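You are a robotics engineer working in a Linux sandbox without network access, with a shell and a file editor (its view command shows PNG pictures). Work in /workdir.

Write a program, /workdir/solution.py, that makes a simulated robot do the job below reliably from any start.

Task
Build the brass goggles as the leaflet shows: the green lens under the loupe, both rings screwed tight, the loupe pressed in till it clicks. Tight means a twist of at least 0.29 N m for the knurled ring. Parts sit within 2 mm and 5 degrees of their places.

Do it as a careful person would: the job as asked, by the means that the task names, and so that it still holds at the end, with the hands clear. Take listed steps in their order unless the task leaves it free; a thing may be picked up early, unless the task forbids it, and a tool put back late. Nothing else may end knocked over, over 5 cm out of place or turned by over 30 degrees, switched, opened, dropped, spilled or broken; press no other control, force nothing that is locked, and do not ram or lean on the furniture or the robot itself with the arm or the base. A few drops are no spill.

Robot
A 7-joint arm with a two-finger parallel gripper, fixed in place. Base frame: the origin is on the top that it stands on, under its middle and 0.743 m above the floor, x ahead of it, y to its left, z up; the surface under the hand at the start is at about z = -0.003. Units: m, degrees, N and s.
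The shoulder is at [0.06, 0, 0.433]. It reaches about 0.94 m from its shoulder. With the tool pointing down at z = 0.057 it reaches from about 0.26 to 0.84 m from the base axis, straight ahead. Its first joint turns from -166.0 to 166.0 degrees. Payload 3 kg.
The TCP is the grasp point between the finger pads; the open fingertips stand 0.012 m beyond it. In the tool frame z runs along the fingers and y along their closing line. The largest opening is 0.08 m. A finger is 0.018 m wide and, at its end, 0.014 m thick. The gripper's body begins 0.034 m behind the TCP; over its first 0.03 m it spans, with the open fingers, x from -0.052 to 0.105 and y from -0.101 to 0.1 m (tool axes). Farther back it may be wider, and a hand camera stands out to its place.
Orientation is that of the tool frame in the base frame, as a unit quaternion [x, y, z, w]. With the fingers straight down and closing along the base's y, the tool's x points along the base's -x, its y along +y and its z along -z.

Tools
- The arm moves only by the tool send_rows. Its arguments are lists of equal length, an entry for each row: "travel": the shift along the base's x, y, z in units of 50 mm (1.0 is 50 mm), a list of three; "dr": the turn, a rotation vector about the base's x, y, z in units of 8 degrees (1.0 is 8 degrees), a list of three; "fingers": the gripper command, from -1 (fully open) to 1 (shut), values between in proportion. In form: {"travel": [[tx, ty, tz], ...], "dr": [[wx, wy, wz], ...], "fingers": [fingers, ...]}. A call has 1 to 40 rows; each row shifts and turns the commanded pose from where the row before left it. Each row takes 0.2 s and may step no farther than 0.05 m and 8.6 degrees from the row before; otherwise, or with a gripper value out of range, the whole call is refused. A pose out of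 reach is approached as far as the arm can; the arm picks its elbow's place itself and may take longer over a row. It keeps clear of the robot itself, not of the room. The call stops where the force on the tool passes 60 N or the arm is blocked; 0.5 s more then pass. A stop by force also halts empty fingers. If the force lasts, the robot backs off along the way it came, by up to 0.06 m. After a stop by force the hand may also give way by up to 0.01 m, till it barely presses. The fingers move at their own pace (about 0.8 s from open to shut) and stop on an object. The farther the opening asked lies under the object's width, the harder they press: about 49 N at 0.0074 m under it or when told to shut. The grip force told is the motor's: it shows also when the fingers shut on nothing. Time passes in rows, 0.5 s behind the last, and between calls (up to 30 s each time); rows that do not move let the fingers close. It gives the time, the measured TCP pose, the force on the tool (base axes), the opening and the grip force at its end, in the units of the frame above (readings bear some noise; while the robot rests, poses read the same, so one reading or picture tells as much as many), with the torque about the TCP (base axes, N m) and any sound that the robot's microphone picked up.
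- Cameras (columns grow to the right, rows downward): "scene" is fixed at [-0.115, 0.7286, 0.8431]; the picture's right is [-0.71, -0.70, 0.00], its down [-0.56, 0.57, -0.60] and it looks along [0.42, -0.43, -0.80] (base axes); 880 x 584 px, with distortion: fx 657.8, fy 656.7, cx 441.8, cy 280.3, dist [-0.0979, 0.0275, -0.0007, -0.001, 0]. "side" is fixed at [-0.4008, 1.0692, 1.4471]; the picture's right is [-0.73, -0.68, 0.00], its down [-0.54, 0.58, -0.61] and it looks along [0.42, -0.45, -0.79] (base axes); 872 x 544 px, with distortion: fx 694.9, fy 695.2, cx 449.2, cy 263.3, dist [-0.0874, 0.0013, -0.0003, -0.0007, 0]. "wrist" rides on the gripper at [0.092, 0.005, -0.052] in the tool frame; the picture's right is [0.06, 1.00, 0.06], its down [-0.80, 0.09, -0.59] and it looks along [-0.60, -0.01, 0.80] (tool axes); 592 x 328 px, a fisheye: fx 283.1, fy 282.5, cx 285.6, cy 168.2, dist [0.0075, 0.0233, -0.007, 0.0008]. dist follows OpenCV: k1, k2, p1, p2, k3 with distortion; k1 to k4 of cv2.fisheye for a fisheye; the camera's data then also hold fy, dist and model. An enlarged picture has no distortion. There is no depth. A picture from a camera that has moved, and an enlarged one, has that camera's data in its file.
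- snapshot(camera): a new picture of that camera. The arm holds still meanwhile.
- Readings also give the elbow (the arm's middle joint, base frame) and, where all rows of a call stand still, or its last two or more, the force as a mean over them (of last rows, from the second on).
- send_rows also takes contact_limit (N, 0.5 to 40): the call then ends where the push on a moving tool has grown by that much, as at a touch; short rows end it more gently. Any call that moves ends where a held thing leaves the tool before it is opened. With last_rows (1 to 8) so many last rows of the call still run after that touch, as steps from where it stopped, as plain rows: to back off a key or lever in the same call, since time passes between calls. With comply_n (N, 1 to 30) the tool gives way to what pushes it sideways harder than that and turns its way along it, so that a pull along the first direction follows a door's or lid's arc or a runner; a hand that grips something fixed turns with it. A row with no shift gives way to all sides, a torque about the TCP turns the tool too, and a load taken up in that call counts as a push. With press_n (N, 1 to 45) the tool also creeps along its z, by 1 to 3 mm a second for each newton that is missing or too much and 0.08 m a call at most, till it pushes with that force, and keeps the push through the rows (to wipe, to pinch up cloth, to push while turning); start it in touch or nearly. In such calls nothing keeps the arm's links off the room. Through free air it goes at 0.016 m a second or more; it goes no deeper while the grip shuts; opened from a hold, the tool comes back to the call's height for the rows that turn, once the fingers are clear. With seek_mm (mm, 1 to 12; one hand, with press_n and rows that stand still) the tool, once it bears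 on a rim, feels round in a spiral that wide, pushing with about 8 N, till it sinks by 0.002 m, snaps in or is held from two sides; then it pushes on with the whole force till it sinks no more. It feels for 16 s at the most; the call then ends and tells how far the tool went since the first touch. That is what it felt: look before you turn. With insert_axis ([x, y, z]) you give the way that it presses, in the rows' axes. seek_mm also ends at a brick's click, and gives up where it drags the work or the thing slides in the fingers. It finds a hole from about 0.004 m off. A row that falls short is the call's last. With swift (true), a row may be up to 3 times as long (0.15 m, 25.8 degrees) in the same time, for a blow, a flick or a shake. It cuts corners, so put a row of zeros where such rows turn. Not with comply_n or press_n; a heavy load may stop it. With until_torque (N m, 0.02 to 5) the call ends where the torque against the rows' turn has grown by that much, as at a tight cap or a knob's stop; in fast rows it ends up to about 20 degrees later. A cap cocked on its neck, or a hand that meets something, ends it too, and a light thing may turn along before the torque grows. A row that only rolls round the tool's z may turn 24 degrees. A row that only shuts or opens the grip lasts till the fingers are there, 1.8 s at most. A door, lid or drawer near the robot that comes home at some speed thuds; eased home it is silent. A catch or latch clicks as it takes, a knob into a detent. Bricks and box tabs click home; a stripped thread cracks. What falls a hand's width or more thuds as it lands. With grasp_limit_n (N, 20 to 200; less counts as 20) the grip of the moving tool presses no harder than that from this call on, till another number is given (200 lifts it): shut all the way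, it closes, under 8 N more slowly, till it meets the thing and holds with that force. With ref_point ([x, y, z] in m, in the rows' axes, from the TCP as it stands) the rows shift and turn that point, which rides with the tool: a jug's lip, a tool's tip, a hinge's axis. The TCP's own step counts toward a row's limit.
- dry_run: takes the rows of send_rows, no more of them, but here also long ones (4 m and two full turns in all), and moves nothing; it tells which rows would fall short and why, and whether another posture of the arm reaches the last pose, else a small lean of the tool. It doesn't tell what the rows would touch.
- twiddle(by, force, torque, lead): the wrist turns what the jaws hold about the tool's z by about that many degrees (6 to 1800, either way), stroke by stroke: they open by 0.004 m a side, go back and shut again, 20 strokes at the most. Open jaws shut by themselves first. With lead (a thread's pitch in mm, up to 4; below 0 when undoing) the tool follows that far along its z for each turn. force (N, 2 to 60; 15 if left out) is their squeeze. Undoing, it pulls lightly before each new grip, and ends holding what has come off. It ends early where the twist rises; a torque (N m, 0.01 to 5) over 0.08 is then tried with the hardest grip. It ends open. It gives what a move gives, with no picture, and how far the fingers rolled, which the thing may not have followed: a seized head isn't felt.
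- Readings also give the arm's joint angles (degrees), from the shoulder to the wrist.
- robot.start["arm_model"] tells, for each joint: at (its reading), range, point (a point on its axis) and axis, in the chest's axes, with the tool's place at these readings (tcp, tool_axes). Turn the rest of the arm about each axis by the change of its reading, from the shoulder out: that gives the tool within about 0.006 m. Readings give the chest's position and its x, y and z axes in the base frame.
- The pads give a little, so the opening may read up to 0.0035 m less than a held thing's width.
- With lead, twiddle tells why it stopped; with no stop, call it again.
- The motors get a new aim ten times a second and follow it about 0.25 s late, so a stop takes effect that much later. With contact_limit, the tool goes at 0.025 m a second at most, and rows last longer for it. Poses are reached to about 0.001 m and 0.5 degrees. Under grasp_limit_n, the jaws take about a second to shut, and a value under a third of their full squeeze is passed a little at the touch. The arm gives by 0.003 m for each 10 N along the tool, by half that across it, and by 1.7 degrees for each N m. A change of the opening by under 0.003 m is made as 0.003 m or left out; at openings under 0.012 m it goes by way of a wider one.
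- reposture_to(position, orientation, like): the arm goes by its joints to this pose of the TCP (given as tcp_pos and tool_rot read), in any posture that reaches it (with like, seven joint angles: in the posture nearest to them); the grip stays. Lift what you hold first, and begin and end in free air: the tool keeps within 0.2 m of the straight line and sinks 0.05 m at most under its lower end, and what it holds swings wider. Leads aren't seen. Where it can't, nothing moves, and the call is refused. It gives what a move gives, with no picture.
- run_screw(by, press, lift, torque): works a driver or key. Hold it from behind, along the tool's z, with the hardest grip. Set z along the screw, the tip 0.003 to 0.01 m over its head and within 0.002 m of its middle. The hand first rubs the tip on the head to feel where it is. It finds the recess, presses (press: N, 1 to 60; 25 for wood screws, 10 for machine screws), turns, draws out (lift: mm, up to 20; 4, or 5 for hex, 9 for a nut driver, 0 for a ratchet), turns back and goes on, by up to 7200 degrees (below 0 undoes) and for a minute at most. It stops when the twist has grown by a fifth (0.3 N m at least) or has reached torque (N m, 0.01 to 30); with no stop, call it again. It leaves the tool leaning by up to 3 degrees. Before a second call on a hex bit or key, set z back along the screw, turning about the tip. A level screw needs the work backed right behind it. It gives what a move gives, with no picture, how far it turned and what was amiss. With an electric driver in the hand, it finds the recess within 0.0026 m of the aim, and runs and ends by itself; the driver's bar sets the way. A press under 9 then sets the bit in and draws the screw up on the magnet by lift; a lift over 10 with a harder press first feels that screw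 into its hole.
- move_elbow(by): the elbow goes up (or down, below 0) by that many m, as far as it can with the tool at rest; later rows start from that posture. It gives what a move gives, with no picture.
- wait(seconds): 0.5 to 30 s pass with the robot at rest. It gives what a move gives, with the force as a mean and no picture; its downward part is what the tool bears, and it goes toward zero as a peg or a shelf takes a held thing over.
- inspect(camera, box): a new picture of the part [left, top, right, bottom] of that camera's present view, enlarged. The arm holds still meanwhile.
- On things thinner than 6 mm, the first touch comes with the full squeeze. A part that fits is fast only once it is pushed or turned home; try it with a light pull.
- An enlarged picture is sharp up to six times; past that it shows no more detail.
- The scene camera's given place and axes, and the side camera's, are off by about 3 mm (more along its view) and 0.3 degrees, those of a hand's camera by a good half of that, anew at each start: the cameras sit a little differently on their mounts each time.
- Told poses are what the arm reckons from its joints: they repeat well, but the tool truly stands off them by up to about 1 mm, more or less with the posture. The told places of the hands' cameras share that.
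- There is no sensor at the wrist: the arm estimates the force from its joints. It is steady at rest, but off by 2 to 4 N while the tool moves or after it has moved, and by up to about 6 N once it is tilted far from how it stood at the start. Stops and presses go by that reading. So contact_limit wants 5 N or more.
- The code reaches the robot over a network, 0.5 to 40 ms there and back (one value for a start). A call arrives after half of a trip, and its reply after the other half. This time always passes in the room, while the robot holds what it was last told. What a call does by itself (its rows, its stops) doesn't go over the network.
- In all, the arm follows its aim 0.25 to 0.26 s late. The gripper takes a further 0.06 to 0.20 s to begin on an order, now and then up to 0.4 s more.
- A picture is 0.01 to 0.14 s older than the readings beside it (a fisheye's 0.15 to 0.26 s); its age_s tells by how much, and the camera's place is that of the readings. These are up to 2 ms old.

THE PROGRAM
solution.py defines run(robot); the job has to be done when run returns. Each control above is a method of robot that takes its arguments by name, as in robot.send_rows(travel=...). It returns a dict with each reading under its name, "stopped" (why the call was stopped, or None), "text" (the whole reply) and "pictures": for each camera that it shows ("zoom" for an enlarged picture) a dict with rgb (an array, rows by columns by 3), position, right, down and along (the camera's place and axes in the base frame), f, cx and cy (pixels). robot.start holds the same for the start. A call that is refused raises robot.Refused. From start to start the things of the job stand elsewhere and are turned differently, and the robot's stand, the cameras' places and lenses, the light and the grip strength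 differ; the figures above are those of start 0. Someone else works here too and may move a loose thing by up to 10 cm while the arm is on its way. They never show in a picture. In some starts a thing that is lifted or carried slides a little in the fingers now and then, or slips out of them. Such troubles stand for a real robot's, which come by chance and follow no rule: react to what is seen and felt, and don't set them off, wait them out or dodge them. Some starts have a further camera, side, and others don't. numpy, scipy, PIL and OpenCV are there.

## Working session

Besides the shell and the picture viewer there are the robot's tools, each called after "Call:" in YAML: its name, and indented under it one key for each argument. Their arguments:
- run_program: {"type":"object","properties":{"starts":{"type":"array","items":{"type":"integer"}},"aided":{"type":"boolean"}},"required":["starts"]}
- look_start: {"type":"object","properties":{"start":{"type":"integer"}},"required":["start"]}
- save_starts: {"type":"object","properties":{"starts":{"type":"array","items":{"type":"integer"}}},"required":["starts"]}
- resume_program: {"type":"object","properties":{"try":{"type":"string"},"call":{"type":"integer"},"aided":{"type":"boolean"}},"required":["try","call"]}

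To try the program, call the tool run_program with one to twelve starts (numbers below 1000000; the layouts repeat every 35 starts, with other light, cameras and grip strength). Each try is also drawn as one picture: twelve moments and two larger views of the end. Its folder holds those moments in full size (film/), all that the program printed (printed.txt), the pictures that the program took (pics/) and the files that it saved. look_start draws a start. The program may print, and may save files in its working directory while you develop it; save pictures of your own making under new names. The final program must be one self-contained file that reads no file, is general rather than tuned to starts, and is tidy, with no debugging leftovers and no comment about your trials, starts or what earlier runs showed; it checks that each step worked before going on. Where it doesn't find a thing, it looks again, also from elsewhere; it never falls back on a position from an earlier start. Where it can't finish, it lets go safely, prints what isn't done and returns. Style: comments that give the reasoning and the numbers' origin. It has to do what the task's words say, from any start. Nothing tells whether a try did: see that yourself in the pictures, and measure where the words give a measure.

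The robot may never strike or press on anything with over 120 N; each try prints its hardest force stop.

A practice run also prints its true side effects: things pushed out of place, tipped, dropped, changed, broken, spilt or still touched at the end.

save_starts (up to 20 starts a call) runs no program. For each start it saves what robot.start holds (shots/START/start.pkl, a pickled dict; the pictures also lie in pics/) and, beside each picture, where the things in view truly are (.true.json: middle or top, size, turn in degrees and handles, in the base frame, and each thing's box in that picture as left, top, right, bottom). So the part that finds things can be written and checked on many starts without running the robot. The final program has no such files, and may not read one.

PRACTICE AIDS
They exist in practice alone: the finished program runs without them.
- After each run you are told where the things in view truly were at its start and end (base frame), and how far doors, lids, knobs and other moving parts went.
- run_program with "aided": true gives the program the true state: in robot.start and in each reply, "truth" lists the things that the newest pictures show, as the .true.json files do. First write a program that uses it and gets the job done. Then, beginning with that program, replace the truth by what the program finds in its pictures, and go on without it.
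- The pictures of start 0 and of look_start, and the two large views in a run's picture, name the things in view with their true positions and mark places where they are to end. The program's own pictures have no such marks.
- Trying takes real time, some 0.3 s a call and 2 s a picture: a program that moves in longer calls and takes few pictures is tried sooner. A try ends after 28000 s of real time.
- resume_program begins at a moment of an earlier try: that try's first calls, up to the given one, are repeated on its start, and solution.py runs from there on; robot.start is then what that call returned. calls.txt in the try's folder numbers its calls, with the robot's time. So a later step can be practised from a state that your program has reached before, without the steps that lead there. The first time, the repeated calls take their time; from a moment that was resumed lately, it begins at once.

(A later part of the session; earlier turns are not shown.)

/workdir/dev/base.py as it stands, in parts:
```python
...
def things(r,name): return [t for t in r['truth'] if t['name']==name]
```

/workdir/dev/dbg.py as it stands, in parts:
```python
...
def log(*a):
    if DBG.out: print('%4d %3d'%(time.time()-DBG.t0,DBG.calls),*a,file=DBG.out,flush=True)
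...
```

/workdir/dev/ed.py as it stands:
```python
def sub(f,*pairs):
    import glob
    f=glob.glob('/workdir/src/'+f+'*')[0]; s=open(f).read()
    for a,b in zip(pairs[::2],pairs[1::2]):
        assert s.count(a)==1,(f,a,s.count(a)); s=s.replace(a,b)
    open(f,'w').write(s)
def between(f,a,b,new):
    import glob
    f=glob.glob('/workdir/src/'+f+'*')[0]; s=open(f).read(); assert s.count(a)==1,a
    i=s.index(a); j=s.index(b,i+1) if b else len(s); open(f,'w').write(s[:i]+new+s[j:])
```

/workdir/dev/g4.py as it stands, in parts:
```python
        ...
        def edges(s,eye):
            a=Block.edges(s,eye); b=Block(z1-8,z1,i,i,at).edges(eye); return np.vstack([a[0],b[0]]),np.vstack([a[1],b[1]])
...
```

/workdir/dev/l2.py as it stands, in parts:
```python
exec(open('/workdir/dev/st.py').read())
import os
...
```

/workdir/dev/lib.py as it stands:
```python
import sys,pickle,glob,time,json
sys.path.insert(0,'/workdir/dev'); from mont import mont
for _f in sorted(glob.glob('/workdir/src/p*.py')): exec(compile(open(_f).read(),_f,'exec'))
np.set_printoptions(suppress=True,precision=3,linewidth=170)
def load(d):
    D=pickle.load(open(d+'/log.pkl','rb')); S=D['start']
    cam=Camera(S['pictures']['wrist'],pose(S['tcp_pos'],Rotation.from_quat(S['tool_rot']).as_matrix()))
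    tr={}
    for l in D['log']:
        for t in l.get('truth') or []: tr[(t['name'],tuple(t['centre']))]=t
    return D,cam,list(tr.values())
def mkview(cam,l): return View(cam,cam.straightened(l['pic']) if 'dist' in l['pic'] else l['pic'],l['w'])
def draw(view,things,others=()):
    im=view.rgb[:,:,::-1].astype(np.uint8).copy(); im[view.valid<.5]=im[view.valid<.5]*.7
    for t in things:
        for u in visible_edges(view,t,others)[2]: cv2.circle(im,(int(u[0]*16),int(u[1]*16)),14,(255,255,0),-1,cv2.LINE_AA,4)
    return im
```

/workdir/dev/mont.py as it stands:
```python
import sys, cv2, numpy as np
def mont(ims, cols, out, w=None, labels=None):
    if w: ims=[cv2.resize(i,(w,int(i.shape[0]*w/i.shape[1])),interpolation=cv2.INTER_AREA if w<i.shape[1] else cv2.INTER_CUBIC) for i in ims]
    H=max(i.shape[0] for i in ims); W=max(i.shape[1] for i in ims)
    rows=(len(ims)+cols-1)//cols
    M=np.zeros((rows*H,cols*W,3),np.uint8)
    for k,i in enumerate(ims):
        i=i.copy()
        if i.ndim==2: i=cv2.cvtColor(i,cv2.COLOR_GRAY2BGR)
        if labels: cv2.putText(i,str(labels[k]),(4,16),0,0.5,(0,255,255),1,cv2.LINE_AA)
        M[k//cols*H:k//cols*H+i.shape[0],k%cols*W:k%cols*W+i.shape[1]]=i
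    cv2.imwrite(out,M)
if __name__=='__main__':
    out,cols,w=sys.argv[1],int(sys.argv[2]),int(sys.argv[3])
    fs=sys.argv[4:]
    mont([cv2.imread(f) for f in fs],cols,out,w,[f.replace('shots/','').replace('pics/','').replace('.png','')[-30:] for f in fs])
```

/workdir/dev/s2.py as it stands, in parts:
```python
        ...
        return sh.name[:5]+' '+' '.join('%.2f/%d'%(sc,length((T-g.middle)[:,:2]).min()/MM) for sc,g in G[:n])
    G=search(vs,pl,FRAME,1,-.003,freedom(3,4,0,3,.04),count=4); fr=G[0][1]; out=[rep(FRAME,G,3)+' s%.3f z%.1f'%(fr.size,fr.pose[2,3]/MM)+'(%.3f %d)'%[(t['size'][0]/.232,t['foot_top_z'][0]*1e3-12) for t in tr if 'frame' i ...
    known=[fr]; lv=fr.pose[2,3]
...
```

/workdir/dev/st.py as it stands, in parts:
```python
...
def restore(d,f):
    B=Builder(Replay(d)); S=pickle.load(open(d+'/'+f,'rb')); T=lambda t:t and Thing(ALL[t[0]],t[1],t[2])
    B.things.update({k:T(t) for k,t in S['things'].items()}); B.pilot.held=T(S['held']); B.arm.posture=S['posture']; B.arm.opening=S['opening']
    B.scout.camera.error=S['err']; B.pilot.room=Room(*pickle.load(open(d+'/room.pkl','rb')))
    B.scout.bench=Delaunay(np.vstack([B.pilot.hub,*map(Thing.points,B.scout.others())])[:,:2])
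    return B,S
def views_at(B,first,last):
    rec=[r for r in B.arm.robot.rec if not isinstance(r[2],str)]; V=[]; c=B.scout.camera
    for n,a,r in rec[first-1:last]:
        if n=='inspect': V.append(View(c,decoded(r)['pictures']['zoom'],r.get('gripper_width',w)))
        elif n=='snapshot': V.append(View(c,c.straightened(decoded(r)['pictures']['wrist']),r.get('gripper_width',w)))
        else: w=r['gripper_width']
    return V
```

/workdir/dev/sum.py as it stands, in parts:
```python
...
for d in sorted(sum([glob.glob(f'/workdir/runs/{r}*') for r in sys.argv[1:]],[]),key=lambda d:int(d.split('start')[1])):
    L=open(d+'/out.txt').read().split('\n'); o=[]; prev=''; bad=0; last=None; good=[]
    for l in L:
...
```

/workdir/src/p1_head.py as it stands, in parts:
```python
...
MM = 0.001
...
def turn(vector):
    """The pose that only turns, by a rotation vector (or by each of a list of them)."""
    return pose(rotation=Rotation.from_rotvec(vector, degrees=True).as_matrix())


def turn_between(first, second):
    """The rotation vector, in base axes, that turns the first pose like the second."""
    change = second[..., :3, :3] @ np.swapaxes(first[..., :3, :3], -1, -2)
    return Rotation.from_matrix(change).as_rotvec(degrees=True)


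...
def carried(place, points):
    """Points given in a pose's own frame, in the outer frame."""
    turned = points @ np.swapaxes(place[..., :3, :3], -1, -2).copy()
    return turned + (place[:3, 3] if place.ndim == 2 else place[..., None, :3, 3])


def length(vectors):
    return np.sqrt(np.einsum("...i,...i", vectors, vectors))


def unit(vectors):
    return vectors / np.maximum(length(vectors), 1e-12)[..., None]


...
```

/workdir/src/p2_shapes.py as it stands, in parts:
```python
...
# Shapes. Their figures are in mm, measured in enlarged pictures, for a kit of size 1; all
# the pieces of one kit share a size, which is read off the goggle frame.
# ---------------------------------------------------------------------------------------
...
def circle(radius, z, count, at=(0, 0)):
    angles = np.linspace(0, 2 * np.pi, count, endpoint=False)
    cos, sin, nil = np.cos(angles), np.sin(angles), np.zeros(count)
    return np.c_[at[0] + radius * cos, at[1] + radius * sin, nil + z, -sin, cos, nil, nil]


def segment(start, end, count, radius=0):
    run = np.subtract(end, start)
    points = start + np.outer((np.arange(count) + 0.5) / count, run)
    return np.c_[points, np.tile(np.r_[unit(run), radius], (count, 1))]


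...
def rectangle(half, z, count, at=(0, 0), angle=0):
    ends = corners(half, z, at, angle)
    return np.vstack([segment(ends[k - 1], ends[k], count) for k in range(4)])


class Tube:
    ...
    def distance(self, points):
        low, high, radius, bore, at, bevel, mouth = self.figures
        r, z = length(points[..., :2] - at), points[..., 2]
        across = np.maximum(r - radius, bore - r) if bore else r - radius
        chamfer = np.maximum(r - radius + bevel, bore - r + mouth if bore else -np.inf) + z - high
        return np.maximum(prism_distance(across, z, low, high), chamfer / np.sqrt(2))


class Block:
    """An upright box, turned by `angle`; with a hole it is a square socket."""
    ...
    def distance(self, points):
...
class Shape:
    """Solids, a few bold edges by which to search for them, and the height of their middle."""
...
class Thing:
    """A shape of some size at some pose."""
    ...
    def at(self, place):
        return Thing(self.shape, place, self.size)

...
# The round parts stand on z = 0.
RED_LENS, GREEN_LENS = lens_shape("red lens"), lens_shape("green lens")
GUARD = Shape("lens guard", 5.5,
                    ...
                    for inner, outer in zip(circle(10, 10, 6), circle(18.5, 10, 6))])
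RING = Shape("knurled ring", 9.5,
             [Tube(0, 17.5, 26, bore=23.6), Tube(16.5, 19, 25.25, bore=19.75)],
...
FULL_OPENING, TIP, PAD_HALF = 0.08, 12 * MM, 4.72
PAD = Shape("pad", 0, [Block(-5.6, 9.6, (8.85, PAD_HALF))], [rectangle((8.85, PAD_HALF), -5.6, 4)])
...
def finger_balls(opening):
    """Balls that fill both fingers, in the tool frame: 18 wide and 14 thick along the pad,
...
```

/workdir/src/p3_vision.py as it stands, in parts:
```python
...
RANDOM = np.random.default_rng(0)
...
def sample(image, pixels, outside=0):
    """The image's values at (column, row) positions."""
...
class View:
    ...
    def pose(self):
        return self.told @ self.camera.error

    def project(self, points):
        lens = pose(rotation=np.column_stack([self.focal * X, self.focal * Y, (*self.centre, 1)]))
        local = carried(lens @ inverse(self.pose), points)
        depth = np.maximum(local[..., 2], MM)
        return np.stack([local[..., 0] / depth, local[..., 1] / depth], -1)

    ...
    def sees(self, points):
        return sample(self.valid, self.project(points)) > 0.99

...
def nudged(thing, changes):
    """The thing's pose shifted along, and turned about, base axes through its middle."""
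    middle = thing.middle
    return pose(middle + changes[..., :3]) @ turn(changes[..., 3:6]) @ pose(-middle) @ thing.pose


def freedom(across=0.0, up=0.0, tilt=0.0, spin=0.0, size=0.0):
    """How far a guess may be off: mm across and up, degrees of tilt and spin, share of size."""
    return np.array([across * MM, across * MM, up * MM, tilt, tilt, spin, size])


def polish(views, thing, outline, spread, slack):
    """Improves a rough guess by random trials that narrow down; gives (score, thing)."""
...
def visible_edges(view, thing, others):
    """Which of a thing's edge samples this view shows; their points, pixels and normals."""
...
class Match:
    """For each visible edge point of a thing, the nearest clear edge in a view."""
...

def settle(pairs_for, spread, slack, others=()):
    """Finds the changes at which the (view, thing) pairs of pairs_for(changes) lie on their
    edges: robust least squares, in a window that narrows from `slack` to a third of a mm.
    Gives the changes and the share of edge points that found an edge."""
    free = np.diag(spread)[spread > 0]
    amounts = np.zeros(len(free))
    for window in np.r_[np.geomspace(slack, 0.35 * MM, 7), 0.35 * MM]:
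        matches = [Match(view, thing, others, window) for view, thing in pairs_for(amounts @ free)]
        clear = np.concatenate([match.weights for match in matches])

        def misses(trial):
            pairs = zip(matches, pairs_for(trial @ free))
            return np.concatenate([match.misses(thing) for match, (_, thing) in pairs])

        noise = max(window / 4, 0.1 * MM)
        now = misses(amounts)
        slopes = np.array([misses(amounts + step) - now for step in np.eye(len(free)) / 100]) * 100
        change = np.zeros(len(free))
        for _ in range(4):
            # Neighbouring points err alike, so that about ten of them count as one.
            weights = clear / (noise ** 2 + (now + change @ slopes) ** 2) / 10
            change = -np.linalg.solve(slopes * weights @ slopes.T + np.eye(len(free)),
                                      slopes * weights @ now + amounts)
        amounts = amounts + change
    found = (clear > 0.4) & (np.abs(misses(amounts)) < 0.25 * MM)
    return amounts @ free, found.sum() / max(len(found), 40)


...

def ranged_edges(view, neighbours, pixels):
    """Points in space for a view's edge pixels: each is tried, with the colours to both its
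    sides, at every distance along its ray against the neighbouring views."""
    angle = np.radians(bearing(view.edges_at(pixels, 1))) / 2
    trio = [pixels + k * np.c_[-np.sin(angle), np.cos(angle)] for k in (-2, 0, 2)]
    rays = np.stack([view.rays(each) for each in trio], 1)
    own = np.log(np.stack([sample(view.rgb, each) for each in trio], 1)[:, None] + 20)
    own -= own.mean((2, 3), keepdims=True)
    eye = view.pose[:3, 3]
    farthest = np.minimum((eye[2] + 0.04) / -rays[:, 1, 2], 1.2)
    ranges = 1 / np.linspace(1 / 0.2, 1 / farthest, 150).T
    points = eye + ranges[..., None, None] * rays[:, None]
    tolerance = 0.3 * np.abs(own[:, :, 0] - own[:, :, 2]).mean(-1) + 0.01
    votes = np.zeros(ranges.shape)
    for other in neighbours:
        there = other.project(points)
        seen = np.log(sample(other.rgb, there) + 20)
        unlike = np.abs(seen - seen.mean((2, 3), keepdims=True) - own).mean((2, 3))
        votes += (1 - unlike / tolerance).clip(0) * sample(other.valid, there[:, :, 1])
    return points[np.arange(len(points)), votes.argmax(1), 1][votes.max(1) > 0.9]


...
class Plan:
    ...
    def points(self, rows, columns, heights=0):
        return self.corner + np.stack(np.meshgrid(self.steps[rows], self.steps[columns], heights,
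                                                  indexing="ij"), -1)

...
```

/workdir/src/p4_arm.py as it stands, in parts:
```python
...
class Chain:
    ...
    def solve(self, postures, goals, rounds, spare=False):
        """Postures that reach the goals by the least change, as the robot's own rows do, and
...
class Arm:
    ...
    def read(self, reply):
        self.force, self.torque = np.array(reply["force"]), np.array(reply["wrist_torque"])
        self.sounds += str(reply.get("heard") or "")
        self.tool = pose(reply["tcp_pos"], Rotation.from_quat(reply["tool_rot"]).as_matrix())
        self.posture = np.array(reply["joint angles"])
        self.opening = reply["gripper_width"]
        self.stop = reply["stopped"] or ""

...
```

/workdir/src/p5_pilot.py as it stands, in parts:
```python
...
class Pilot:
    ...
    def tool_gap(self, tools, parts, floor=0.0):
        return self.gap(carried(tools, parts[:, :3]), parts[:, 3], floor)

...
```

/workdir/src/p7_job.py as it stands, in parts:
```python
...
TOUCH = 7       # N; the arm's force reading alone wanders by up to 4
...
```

```bash
cd /workdir && python3 - <<'E'
exec(open('/workdir/dev/st.py').read())
d=json.load(open('shots/31/pics/000_scene.true.json'))
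print([ (t['name'],t['centre'],t['foot_top_z']) for t in d['things'] if 'guard' in t['name']])
for d in sorted(glob.glob('runs/015*')):
    for l in open(d+'/out.txt'):
        if 'TOUCH' in l and "limit': 7" in l: print(d[-2:],l[4:150].split("{'stopped")[0].replace("{'contact_limit': ",''))
# plate
PL=Shape('plate',80,[Block(60,100,(171.5,172.5))],[rectangle((171.5,172.5),100,10)])
ims=[]
for d,f,a,b in (('runs/015_start31','sb218.pkl',219,290),('runs/015_start16','sb150.pkl',2,100)):
    B,S=restore(d,f); V=views_at(B,a,b); t=Thing(PL,pose((-.0235,.0425,0)),1)
    print(len(V))
    n=[v.sees(t.points()).sum() for v in V]
    for i in np.argsort(n)[::-1][:3]:
        v=V[i]; im=v.rgb[:,:,::-1].copy()
        for u in v.project(carried(t.pose,np.vstack([rectangle((171.5,172.5),z,40) for z in (60,100)])[:,:3]*MM)): cv2.circle(im,tuple(np.clip(u,-999,9999).astype(int).tolist()),1,(255,255,0),-1)
        ims.append(cv2.resize(im,(660,390)))
cv2.imwrite('my/m.png',np.vstack([np.hstack(ims[:3]),np.hstack(ims[3:])]))
E
```

```text
[('lens guard', [0.184, -0.045, 0.001], [-0.004, 0.007]), ('lens guard', [0.527, 0.019, 0.001], [-0.004, 0.007])]
25  215 send t435 [-2.9 -0.4 -7.6] r0 7} p [333.   26.9  21.2] F [1.7, -1.0, 0.8] Tz -0.02 w22.0/1 
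25  298 send t576 [-3.2 -1.6 -7.3] r0 7} p [320.9  22.5  23.5] F [1.9, -0.5, 0.2] Tz -0.08 w22.3/0 
25  330 send t654 [-3.2 -1.6 -7.3] r0 7} p [319.7  21.9  23.7] F [2.3, -0.8, 1.2] Tz -0.07 w22.3/0 
25  362 send t728 [-3.2 -1.6 -7.3] r0 7} p [320.3  21.2  23.6] F [2.2, -0.9, 0.5] Tz -0.05 w22.0/0 
25  394 send t802 [-3.6 -1.5 -7.1] r0 7} p [322.2  20.9  24.1] F [1.2, -0.4, 0.4] Tz -0.12 w22.3/0 
31  218 send t334 [-2.2  0.3 -7.8] r0 7} p [187.4 -46.6  11.8] F [-0.4, 1.0, 1.4] Tz -0.06 w56.0/0 
31  256 send t384 [-3.3 -1.2 -7.3] r0 7} p [189.  -44.1  12.9] F [2.3, -1.6, 3.4] Tz -0.27 w56.0/0 
31  294 send t435 [-2.2  0.1 -7.8] r0 7} p [187.6 -45.6  10.1] F [2.0, 0.2, 1.0] Tz -0.05 w56.0/0 
31  373 send t541 [ -0.   0. -30.] r0 7} p [418.2 316.1  41. ] F [1.2, 0.8, 0.7] Tz -0.13 w52.0/29 
32  458 send t797 [ -0.   0. -30.] r-0 7} p [ -71.9 -426.    65.6] F [-0.4, 1.3, 0.7] Tz 0.08 w13.9/47 
33  646 send t1429 [  0.   0. -28.] r0 7} p [350.7 456.6  78.3] F [-0.2, -1.8, -0.6] Tz -0.16 w0.0/45 
13
30
```

View /workdir/my/m.png

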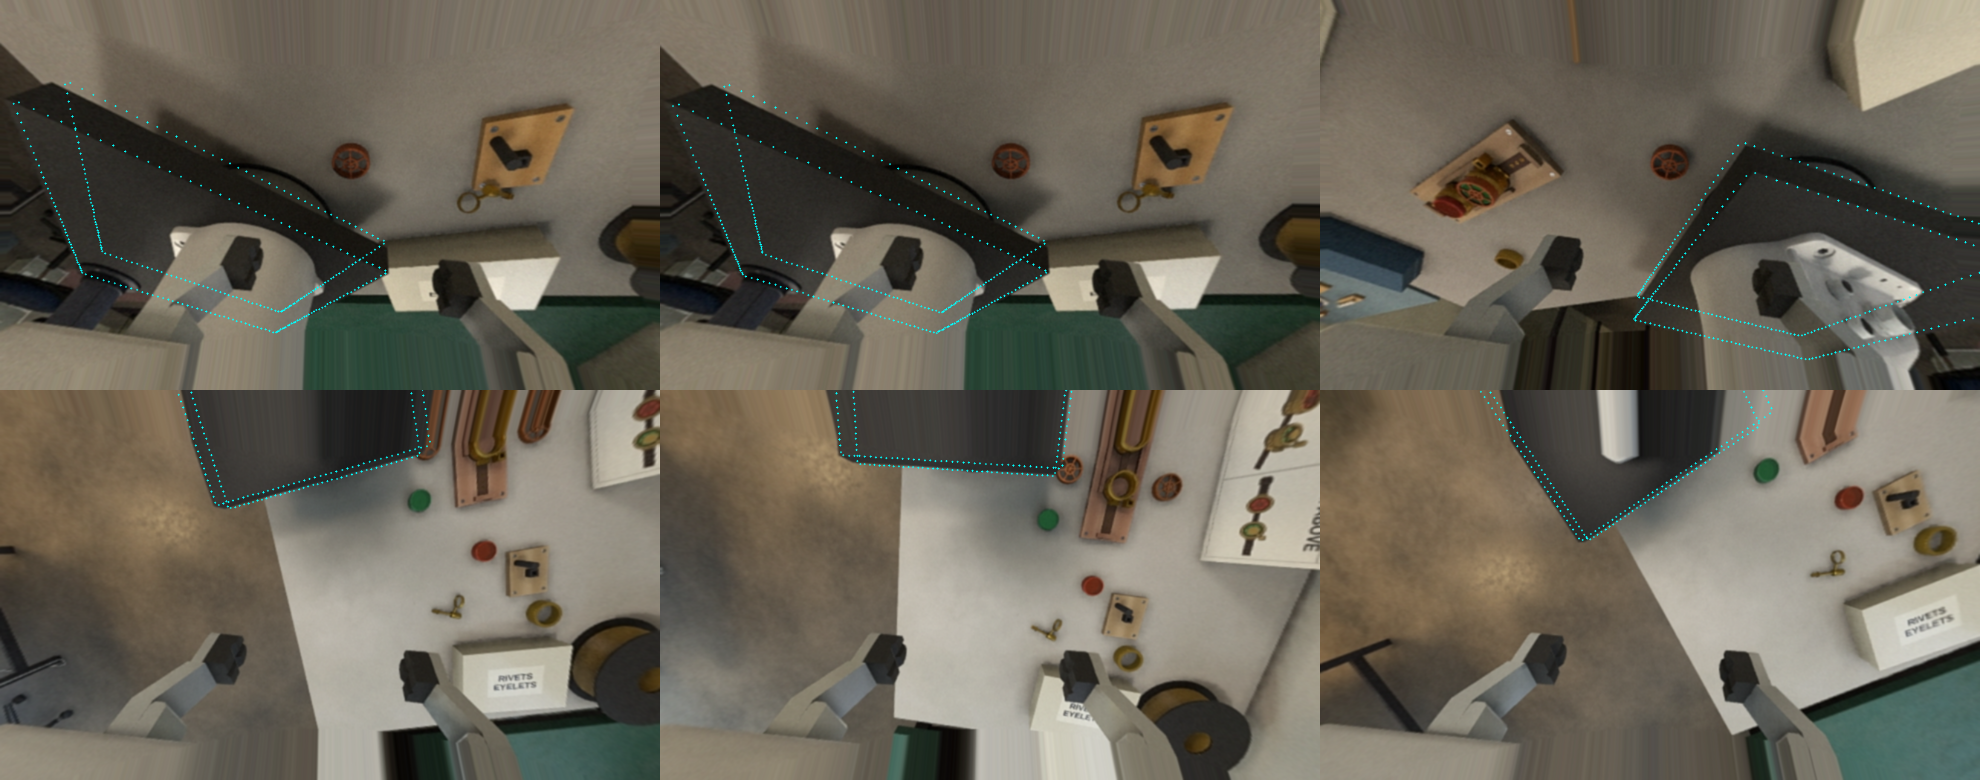

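```bash
cd /workdir && python3 - <<'E'
exec(open('/workdir/dev/st.py').read())
for d in sorted(glob.glob('runs/015*')+glob.glob('runs/014*')):
    s=d.split('start')[1]; T={}
    for f in glob.glob(f'shots/{s}/pics/*.true.json'):
        for t in json.load(open(f))['things']: T[t['name']]=t
    if not T: continue
    cal=[l for l in open(d+'/out.txt') if ' CAL ' in l][-1]
    sz=T['goggle frame']['size'][0]/.232 if 'goggle frame' in T else 0
    lo,hi=-99,99
    for n,h in (('green lens',16),('lens guard',11),('knurled ring',19)):
        if n in T:
            for v,k in ((T[n]['centre'][2],.5),(T[n]['foot_top_z'][0],0),(T[n]['foot_top_z'][1],1)):
                lo=max(lo,v*1000-.5-k*h*sz); hi=min(hi,v*1000+.5-k*h*sz)
    print(d[5:],'level %.1f..%.1f size %.3f'%(lo,hi,sz),T['goggle frame']['centre'],cal[13:].strip().replace('goggle frame','').replace('tilt0.0',''))
E
```

```text
014_start12 level -0.7..-0.5 size 0.940 [0.377, 0.114, 0.023] 0.77  [374.7 115.8  -1. ]  yaw-128.6 s0.9443 [ 0.3 -0.5  2.6] [-2.2  0.2  0.6]
014_start2 level -7.0..-6.5 size 1.000 [0.089, -0.581, 0.018] 0.72  [  91.  -578.9   -6.4]  yaw131.9 s1.0007 [ 0.8 -1.6 -0.6] [-2.3 -2.  -0.6]
014_start25 level -5.2..-5.0 size 1.060 [0.542, 0.12, 0.021] 0.71  [539.4 122.1  -6. ]  yaw-132.4 s1.0703 [-0.5  0.3 -0.8] [ 1.9 -0.5 -1.4]Traceback (most recent call last):
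  File "<stdin>", line 14, in <module>
KeyError: 'goggle frame'
```

```bash
cd /workdir && cat > dev/lv.py <<'E'
import glob,json,sys
for d in sorted(sum([glob.glob(f'/workdir/runs/{r}*') for r in sys.argv[1:]],[])):
    s=d.split('start')[1]; T={}
    for f in glob.glob(f'/workdir/shots/{s}/pics/*.true.json'):
        for t in json.load(open(f))['things']: T[t['name']]=t
    if 'goggle frame' not in T: continue
    cal=[l for l in open(d+'/out.txt') if ' CAL ' in l][-1]
    sz=T['goggle frame']['size'][0]/.231
    lo,hi=-99,99
    for n,h in (('green lens',16),('lens guard',11),('knurled ring',19)):
        if n in T:
            for v,k in ((T[n]['centre'][2],.5),(T[n]['foot_top_z'][0],0),(T[n]['foot_top_z'][1],1)):
                lo=max(lo,v*1000-.5-k*h*sz); hi=min(hi,v*1000+.5-k*h*sz)
    print(d[14:],'level %.1f..%.1f size %.3f'%(lo,hi,sz),cal[13:].strip().replace('goggle frame','').replace('tilt0.0',''))
E
python3 dev/lv.py 015; grep -E "FIT.*goggle frame" runs/015_start31/out.txt | cut -c5-100 | head -14;  awk '$2>=370 && $2<=376' runs/015_start31/out.txt | cut -c1-150
```

```text
015_start2 level -7.0..-6.6 size 1.004 0.73  [  91.  -579.1   -8.2]  yaw132.0 s1.0139 [ 0.8 -2.2 -2.1] [-1.7 -1.4 -2.2]
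015_start20 level -3.2..-3.2 size 1.035 0.72  [334.3 480.3  -2.2]  yaw-91.0 s1.0249 [-0.3 -0.   4.9] [-2.1 -1.2  2.5]
015_start25 level -5.2..-5.0 size 1.065 0.75  [539.5 122.1  -4.7]  yaw-132.6 s1.0634 [-0.2  0.3 -0.1] [-0.  -1.1 -0.4]
015_start31 level -4.3..-4.2 size 1.030 0.55  [434.2  91.6  -7. ]  yaw-133.1 s1.0504 [-2.3 -0.8 -0.9] [ 1.   0.3 -0.6]
015_start32 level -1.2..-1.1 size 1.087 0.79  [ 201.8 -545.1   -0.8]  yaw139.0 s1.0805 [-1.1 -1.1 -0.5] [ 1.2 -3.3  1.1]
015_start7 level -6.0..-5.8 size 0.939 0.72  [281.8 523.3  -4.5]  yaw-87.5 s0.9263 [ 0.1 -1.8  2.4] [-2.1 -0.7 -0.4]
  77 FIT#1 0.54 goggle frame [434.4  91.7  -6.6] tilt0.0 yaw-133.1 d [ 1.3 -1.6 -2.3] r [ 0.   0
  77 FIT#2 0.45 goggle frame [434.4  91.7  -6.5] tilt0.0 yaw46.9 d [ 1.3 -1.6 -2.2] r [ 0.  0. -
 142 FIT#10 0.80 goggle frame [435.7  90.6  -5.5] tilt0.0 yaw-133.2 d [ 1.5 -1.   1.5] r [ 0.   
 152 FIT#12 0.88 goggle frame [436.3  91.   -6.2] tilt0.0 yaw-132.8 d [ 0.6  0.4 -0.7] r [0.  0.
 161 FIT#14 0.60 goggle frame [435.1  91.8  -6.3] tilt0.0 yaw-132.8 d [-1.1  0.8 -0.1] r [0.  0.
 176 FIT#18 0.64 goggle frame [434.8  91.2  -5.5] tilt0.0 yaw-133.5 d [-0.4 -0.6  0.8] r [ 0.   
 186 FIT#20 0.84 goggle frame [434.6  91.4  -5.9] tilt0.0 yaw-132.7 d [-0.1  0.2 -0.4] r [0.  0.
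 201 FIT#25 0.86 goggle frame [435.4  92.6  -5.3] tilt0.0 yaw-132.4 d [0.8 1.2 0.6] r [0.  0.  0
 211 FIT#27 0.81 goggle frame [435.2  92.7  -6.2] tilt0.0 yaw-132.5 d [-0.3  0.1 -0.9] r [ 0.   
 305 FIT#41 0.95 goggle frame [434.5  91.5  -6. ] tilt0.0 yaw-132.6 d [-0.7 -1.2  0.2] r [ 0.   
 316 FIT#43 0.84 goggle frame [434.5  89.8  -6.5] tilt0.0 yaw-131.2 d [ 0.1 -1.7 -0.4] r [0.  0.
 331 FIT#49 0.65 goggle frame [434.5  91.4  -7.2] tilt0.0 yaw-131.8 d [-0.1  1.7 -0.7] r [ 0.   
 339 FIT#51 0.63 goggle frame [432.   91.   -7.6] tilt0.0 yaw-131.6 d [-2.5 -0.4 -0.4] r [0.  0.
 347 FIT#53 0.29 goggle frame [431.4  89.1  -6.9] tilt0.0 yaw-129.3 d [-0.6 -1.9  0.7] r [0.  0.
 923 370 repo t534   p [403.3  60.2 110.1] F [3.4, 1.2, -3.7] Tz -0.06 w52.0/30 
 940 371 repo t539   p [417.6 316.4 109.7] F [0.7, 0.2, 0.2] Tz -0.05 w52.0/30 
 943 372 repo t540   p [418.5 316.2  41.1] F [1.3, 1.6, 1.4] Tz -0.1 w52.0/30 
 945 373 send t541 [ -0.   0. -30.] r0 {'contact_limit': 7} p [418.2 316.1  41. ] F [1.2, 0.8, 0.7] Tz -0.13 w52.0/29 {'stopped': "stopped in row 2: T
 947 374 send t542 [0. 0. 0.] r0  p [418.2 316.   41. ] F [1.8, 0.5, 0.3] Tz -0.16 w62.0/0 
 948 375 send t544 [ 0.  0. 50.] r0  p [417.9 316.5  91.3] F [1.5, -1.5, -0.5] Tz -0.02 w62.0/0 
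 948 376 send t545 [0. 0. 0.] r0  p [417.9 316.5  91.3] F [1.4, -1.5, -0.5] Tz -0.01 w80.0/0 
 948 376 STEP screw_on first ring 0
 951 376 weigh 288 ok 160 best 0.6 tilt 5 q [  48   14  -15  142   21   24 -106] 2.3s
```

```bash
cd /workdir && python3 dev/mont.py my/m.png 2 800 runs/015_start31/f001_{0,1,2,3}.jpg; python3 -c "
import cv2;print(cv2.imread('/workdir/runs/015_start31/f001_0.jpg').shape)"
```

```text
(592, 592, 3)
```

View /workdir/my/m.png

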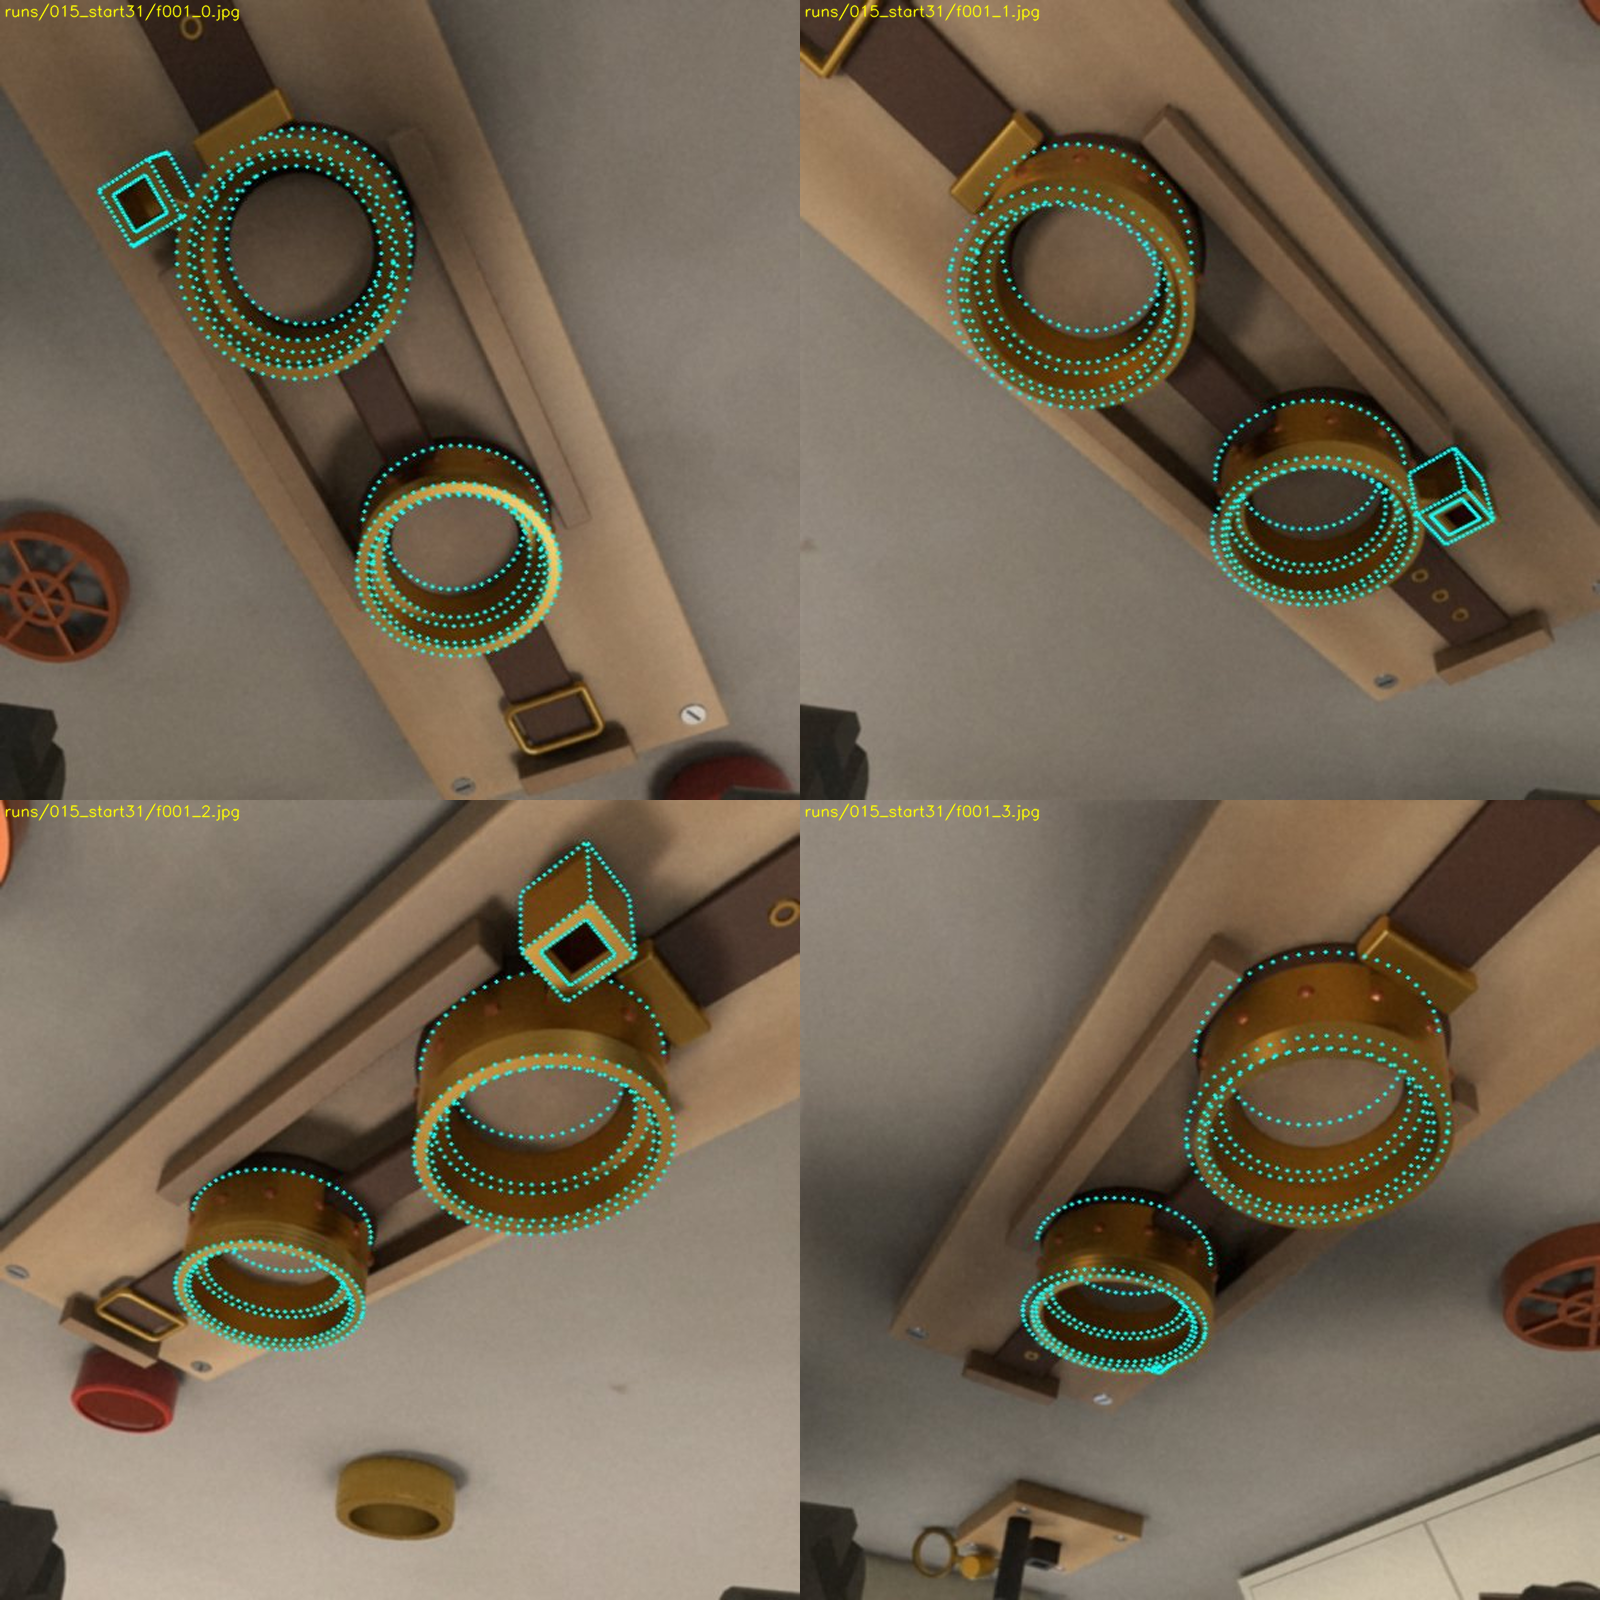

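```bash
cd /workdir && cp -r src dev/src_015 && python3 - <<'E'
exec(open('/workdir/dev/ed.py').read())
between('p3','def settle(','def ranged_edges','''def settle(pairs_for, spread, slack, others=(), given=None):
    """Finds the changes at which the (view, thing) pairs of pairs_for(changes) lie on their
    edges: robust least squares, in a window that narrows from `slack` to a third of a mm.
    Edges are matched anew in each round, unless matches are `given`. Gives the changes and
    the share of edge points that found an edge."""
    free = np.diag(spread)[spread > 0]
    amounts = np.zeros(len(free))
    for window in np.r_[np.geomspace(slack, 0.35 * MM, 7), 0.35 * MM]:
        matches = given or [Match(*pair, others, window) for pair in pairs_for(amounts @ free)]
        clear = np.concatenate([match.weights for match in matches])

        def misses(trial):
            pairs = zip(matches, pairs_for(trial @ free))
            return np.concatenate([match.misses(thing) for match, (_, thing) in pairs])

        noise = max(window / 4, 0.1 * MM)
        now = misses(amounts)
        slopes = np.array([misses(amounts + step) - now for step in np.eye(len(free)) / 100]) * 100
        change = np.zeros(len(free))
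        for _ in range(4):
            # Neighbouring points err alike, so that about ten of them count as one.
            weights = clear / (noise ** 2 + (now + change @ slopes) ** 2) / 10
            change = -np.linalg.solve(slopes * weights @ slopes.T + np.eye(len(free)),
                                      slopes * weights @ now + amounts)
        amounts = amounts + change
    found = (clear > 0.4) & (np.abs(misses(amounts)) < 0.25 * MM)
    return amounts @ free, found.sum() / max(len(found), 40)


def changed(thing, changes):
    return Thing(thing.shape, nudged(thing, changes), thing.size * (1 + changes[6]))


def with_strays(spread, views):
    """The arm's told poses stray by up to 1 mm with its posture, so that each of several views
    gets a shift of its own, behind the thing's seven changes."""
    return np.r_[spread, np.full(3 * len(views), 0.5 * MM * (len(views) > 1))]


def as_seen(views, thing, changes):
    thing = changed(thing, changes)
    return [(view, thing.at(pose(stray) @ thing.pose))
            for view, stray in zip(views, changes[7:].reshape(-1, 3))]


def fit(views, guess, spread, others=(), tries=12):
    """Lays a thing exactly on its edges; gives (share of edges found, thing). Edges that lie
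    close together trap the fit, so it begins afresh until most of them are found."""
    others = [other for other in others if other.distance(guess.middle) < 0.07]
    shown = np.any([visible_edges(view, guess, others)[0] for view in views], 0)
    if shown.sum() < 20:
        return 0, guess
    outline = guess.shape.edges[shown][::shown.sum() // 120 + 1]
    best_share, best, start = 0, guess, guess
    for attempt in range(tries):
        changes, share = settle(lambda trial: as_seen(views, start, trial),
                                with_strays(spread, views), 1.2 * MM, others)
        if share > best_share:
            best_share, best = share, changed(start, changes)
        if best_share > 0.9 - 0.02 * attempt:
            break
        if attempt % 2:
            start = changed(best, RANDOM.normal(size=7) * np.minimum(spread, freedom(1, 1, 2, 2)))
        else:
            start = polish(views, guess, outline, spread, np.clip(spread[0], MM, 3 * MM))[1]
    return best_share, best


def calibrate(camera, pad_views, frame_views, frame):
    """Finds the camera's error on its bracket together with the frame's pose and size. The
    pads, whose place on the tool is known, fix its shift; the frame's views fix its turn."""
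    pads = [(view, Thing(PAD, view.tool @ pose(side * (view.opening / 2 + PAD_HALF * MM) * Y), 1))
            for view, side in zip(pad_views, (-1, 1))]
    # Each view is fitted by itself first, which tells surely which edge is which.
    frames = [(view, fit([view], frame, freedom(1.5, 1.5, 0.2, 0.3))[1]) for view in frame_views]
    matches = [Match(*pair, (), 0.35 * MM) for pair in pads + frames] if frames else None

    def pairs_for(trial):
        camera.error = pose(trial[-6:-3]) @ turn(trial[-3:])
        return pads + as_seen(frame_views, frame, trial)

    # The stated error is a good half of 3 mm (more along the view) and of 0.3 degrees.
    spread = np.r_[with_strays(freedom(3, 3, 0, 2, 0.03), frame_views),
                   1.7 * MM, 1.7 * MM, 3 * MM, 0.17, 0.17, 0.17]
    changes, share = settle(pairs_for, spread, 5 * MM, given=matches)
    pairs_for(changes)
    return share, changed(frame, changes)


''')
E
cat > dev/c1.py <<'E'
exec(open('/workdir/dev/st.py').read())
import os
for d in sys.argv[1:]:
    sts=sorted(int(os.path.basename(f)[2:-4]) for f in glob.glob(d+'/st*.pkl'))
    if len(sts)<2: continue
    B,S=restore(d,'st%d.pkl'%sts[1]); cam=B.scout.camera; cam.error=pose()
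    rec=[r for r in B.arm.robot.rec if not isinstance(r[2],str)]
    I=[i for i,r in enumerate(rec) if r[0]=='inspect']
    last=int([l for l in open(d+'/out.txt') if ' CAL ' in l][0].split()[1])
    V=views_at(B,I[0],last); pads=V[1:3]; views=V[:1]+V[3:]; guess=B.things['frame']
    t=time.time()
    s0=calibrate(cam,pads,[],guess)[0]; e0=cam.error[:3,3]/MM
    s1,f=fit(views,guess,freedom(3, 4, 0, 1.5, 0.015))
    s,f=calibrate(cam,pads,views,f)
    print(d[5:],'%.2f %.2f %.2f'%(s0,s1,s),'z%.1f s%.4f'%(f.pose[2,3]/MM,f.size),e0.round(1),(cam.error[:3,3]/MM).round(1),turn_between(pose(),cam.error).round(2),'%.0fs'%(time.time()-t))
    R=[fit([v],f,freedom(1.5,1.5,.5,.5)) for v in views]
    print('    ',' '.join('%.2f%s%.2f'%(a,((b.middle-f.middle)/MM).round(1),b.tilt) for a,b in R))
E
python3 dev/c1.py runs/015_start{2,20,25,31,32} > /tmp/a.txt 2>&1 & python3 dev/c1.py runs/015_start7 runs/014_start{2,12,25,7} > /tmp/b.txt 2>&1; wait; cat /tmp/a.txt /tmp/b.txt
```

```text
015_start2 0.66 0.80 0.80 z-6.8 s1.0026 [ 0.5 -1.3 -0.9] [ 0.7 -1.6 -0.7] [-0.19 -0.16 -0.04] 9s
     0.82[ 0.   0.  -0.1]0.21 0.82[0.1 0.1 0.2]0.05 0.79[-0.   0.1 -0.1]0.14 0.84[-0.2 -0.2 -0.1]0.03
015_start20 0.63 0.77 0.77 z-2.6 s1.0270 [-0.7  0.2  4.7] [-0.7  0.1  4.8] [-0.11  0.03  0.19] 11s
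     0.77[-0.1 -0.1  0.2]0.05 0.81[ 0.1 -0.2 -0.1]0.15 0.72[0.1 0.3 0.1]0.21 0.81[-0.1  0.  -0.1]0.07
015_start25 0.69 0.84 0.83 z-4.2 s1.0594 [-0.8  0.4  0.5] [-1.   0.5  0.4] [-0.    0.03 -0.1 ] 7s
     0.85[ 0.  -0.4 -0. ]0.04 0.85[-0.1  0.4  0.1]0.04 0.83[-0.3  0.1  0. ]0.10 0.85[ 0.4 -0.2 -0.1]0.04
015_start31 0.68 0.59 0.82 z-5.4 s1.0409 [-2.  -0.6 -0.6] [-2.  -0.6 -0.4] [ 0.02 -0.09 -0.05] 11s
     0.81[-0.5  0.8  0. ]0.05 0.85[ 0.2 -0.6  0.1]0.09 0.84[-0.4  0.2 -0.1]0.18 0.80[ 0.8 -0.4 -0.1]0.08
015_start32 0.76 0.82 0.83 z-0.5 s1.0793 [-1.7 -1.2 -0.3] [-1.4 -1.2 -0.4] [ 0.06 -0.2   0.07] 7s
     0.83[ 0.3 -0.1  0.1]0.22 0.82[-0.1  0.1 -0.1]0.12 0.81[-0.1 -0.1 -0.1]0.43 0.85[-0.1 -0.   0.1]0.07
015_start7 0.72 0.84 0.83 z-6.1 s0.9364 [-0.7 -2.   0.9] [-0.9 -2.1  1. ] [-0.09  0.08 -0.09] 7s
     0.83[ 0.4 -0.5 -0.1]0.07 0.85[-0.3  0.3  0.1]0.05 0.83[ 0.  -0.3 -0.2]0.20 0.84[0.  0.3 0.1]0.07
014_start12 0.74 0.78 0.82 z-1.3 s0.9463 [-0.  -0.3  2. ] [-0.1 -0.7  2.3] [-0.23  0.04  0.06] 9s
     0.81[-0.  -0.1  0.3]0.03 0.84[0.2 0.3 0.2]0.15 0.77[-0.4 -0.2 -0.5]0.11 0.83[0.3 0.1 0.1]0.14
014_start25 0.70 0.83 0.82 z-4.3 s1.0597 [-0.8  0.4  0.4] [-1.1  0.5  0.4] [ 0.01  0.09 -0.09] 7s
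     0.84[0.4 0.1 0. ]0.06 0.83[-0.1  0.1  0.4]0.13 0.85[ 0.3 -0.2  0. ]0.07 0.81[-0.5 -0.2 -0.4]0.14
014_start7 0.71 0.84 0.84 z-5.9 s0.9357 [-0.7 -2.   0.9] [-0.9 -2.1  1. ] [-0.09  0.06 -0.08] 6s
     0.84[ 0.4 -0.3 -0.1]0.08 0.86[-0.1  0.4  0.2]0.01 0.84[-0.2 -0.4 -0. ]0.23 0.84[-0.   0.2 -0. ]0.09
```

```bash
cd /workdir && cat > /tmp/c.py <<'E'
exec(open('/workdir/dev/st.py').read())
for d,f,a,b in (('runs/015_start31','sb218.pkl',2,290),('runs/015_start16','sb150.pkl',2,150),('runs/015_start25','st0.pkl',2,400)):
    try: B,S=restore(d,f)
    except Exception: B,S=restore(d,sorted(glob.glob(d+'/sb*.pkl'))[0].split('/')[-1])
    V=views_at(B,a,b)
    def score(p,q):
        e=segment(p,q,30); tot=0
        for v in V:
            P=e[:,:3]*MM; ok=v.sees(P)
            if ok.sum()<5: continue
            u=v.project(P[ok]); t=unit(v.project(P[ok]+MM*e[ok,3:6])-u); n=t[:,::-1]*(1,-1)
            g=lambda k: np.log(sample(v.rgb,u+k*n).mean(-1)+10)
            tot+=np.abs(g(1)-g(-1)).clip(0,.4).sum()
        return tot
    for name,mk,rng in (('front',lambda x,z:((x,-110,z),(x,190,z)),np.arange(135,156,1.)),('right',lambda y,z:((-150,y,z),(130,y,z)),np.arange(-140,-118,1.)),('left',lambda y,z:((-100,y,z),(130,y,z)),np.arange(195,225,1.))):
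        for zs in (np.arange(50,76,2.),np.arange(88,112,2.)):
            Sx=np.array([[score(*mk(x,z)) for z in zs] for x in rng]); i,j=np.unravel_index(Sx.argmax(),Sx.shape)
            print(d[-2:],name,rng[i],zs[j],'%.0f'%Sx.max(),'| at z=%.0f:'%zs[len(zs)//2],rng[Sx[:,len(zs)//2].argmax()])
E
python3 /tmp/c.py
```

```text
31 front 144.0 64.0 47 | at z=62: 143.0
31 front 146.0 100.0 31 | at z=100: 146.0
31 right -133.0 70.0 23 | at z=62: -126.0
31 right -132.0 102.0 20 | at z=100: -131.0
31 left 223.0 52.0 12 | at z=62: 221.0
31 left 215.0 104.0 26 | at z=100: 220.0
16 front 148.0 70.0 12 | at z=62: 145.0
16 front 155.0 90.0 6 | at z=100: 147.0
16 right -128.0 60.0 35 | at z=62: -128.0
16 right -135.0 88.0 28 | at z=100: -138.0
16 left 224.0 74.0 3 | at z=62: 199.0
16 left 217.0 96.0 3 | at z=100: 215.0
25 front 146.0 68.0 94 | at z=62: 135.0
25 front 146.0 102.0 71 | at z=100: 141.0
25 right -129.0 66.0 35 | at z=62: -127.0
25 right -130.0 102.0 33 | at z=100: -133.0
25 left 217.0 74.0 24 | at z=62: 216.0
25 left 218.0 102.0 43 | at z=100: 219.0
```

```bash
cd /workdir
awk '$2>=352 && $2<=362 || $2>=436 && $2<=458' runs/015_start32/out.txt | grep -v repo| cut -c5-150 | awk '!/weigh/ || /ok 0/' | tail -32; cat > /tmp/c.py <<'E'
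exec(open('/workdir/dev/st.py').read())
B,S=restore('runs/015_start32','sb455.pkl'); P=B.pilot
goals,costs,backs,op=S['weigh']
print(goals[0],backs,P.tool_gap(goals,P.hand),P.tool_gap(goals,finger_balls(op[0])), P.held and P.held.pose)
for k,t in B.things.items(): print(k,(t.middle/MM).astype(int),'%.1f'%(t.distance(carried(goals[0],finger_balls(op[0])[:,:3]))-finger_balls(op[0])[:,3]).min().__mul__(1000))
E
python3 /tmp/c.py
```

```text
 358 FIT#57 0.94 loupe stand [ -73.4 -419.9   -1. ] tilt0.2 yaw139.1 d [0.1 0.3 0. ] r [ 0.  -0.   0.1] s1.081
 360 FIT#58 0.43 loupe [ -69.9 -418.    47.1] tilt4.3 yaw-93.3 d [1.2 0.7 0.2] r [ 2.6 -3.8 -7.4] s1.081
 360 SETBACK the loupe is not in the fingers as it was taken
 445 FIT#70 0.71 loupe [ -73.8 -419.2   13.4] tilt5.6 yaw-86.3 d [ 0.7 -2.2 -0. ] r [ 5.5  2.  -0.3] s1.081
 448 FIT#71 0.86 loupe [ -73.7 -419.3   13.6] tilt5.5 yaw-86.1 d [-0.2 -0.2  0.2] r [-0.  -0.5  0.1] s1.081
 449 send t783 [0. 0. 0.] r0  p [ -69.6 -431.6  129.9] F [-0.4, -0.4, -0.9] Tz 0.2 w22.8/0 
 450 send t786 [ -2.3   5.  -56.4] r0 {'contact_limit': 7} p [ -71.6 -426.3   73.1] F [0.6, 0.4, 1.8] Tz 0.0 w22.8/0 
 451 send t788 [-0.3  0.7 -8.1] r0 {'contact_limit': 7} p [ -71.9 -426.1   65.3] F [0.7, -0.3, 1.7] Tz 0.15 w22.8/0 
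 452 send t789 [0. 0. 0.] r0 {'grasp_limit_n': 200} p [ -71.9 -426.1   65.3] F [0.6, -0.4, 1.9] Tz 0.13 w13.9/47 
 453 send t790 [ 1.2 -3.6 39.8] r0  p [ -71.6 -429.7  105.2] F [-1.3, 0.2, -0.6] Tz 0.03 w13.9/47 
 455 FIT#72 0.87 loupe [ -73.3 -422.9   52.9] tilt5.7 yaw-85.9 d [-0.  -0.1 -0.5] r [0.2 0.3 0.2] s1.081
 455 SETBACK the hand finds no room there
 458 send t797 [ -0.   0. -30.] r-0 {'contact_limit': 7} p [ -71.9 -426.    65.6] F [-0.4, 1.3, 0.7] Tz 0.08 w13.9/47 {'stopped': "stopped in row 
[[ 0.999  0.039  0.006  0.138]
 [ 0.039 -0.999 -0.007 -0.518]
 [ 0.006  0.007 -1.     0.071]
 [ 0.     0.     0.     1.   ]] [0.    0.    0.033] [0.039] [0.] [[ 1.    -0.006  0.006 -0.002]
 [-0.006 -1.     0.007 -0.   ]
 [ 0.005 -0.007 -1.     0.052]
 [ 0.     0.     0.     1.   ]]
frame [ 202 -543   30] 17.9
jig [ 201 -545   10] 32.4
stand [ -72 -420   20] 166.5
green lens [ 170 -518   40] 10.4
red lens [ 232 -572   40] 71.2
first guard [ 170 -519   46] 6.8
second guard [ 233 -572   46] 68.5
first ring [ 171 -517   44] 4.0
second ring [ 232 -572   44] 63.4
```

```bash
cd /workdir && cat >> /tmp/c.py <<'E'
hub,level,cloud=pickle.load(open('runs/015_start32/room.pkl','rb'))
print(cloud[(length((cloud-goals[0,:3,3])[:,:2])<.035)&(cloud[:,2]>.02)])
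E
python3 /tmp/c.py | tail -8; python3 dev/mont.py my/m.png 2 520 runs/015_start32/{room.png,f058_0.jpg}
```

```text
first ring [ 171 -517   44] 4.0
second ring [ 232 -572   44] 63.4
[[ 0.144 -0.522  0.057]
 [ 0.143 -0.519  0.059]
 [ 0.152 -0.53   0.057]
 [ 0.166 -0.522  0.051]
 [ 0.166 -0.524  0.048]
 [ 0.166 -0.524  0.05 ]]
```

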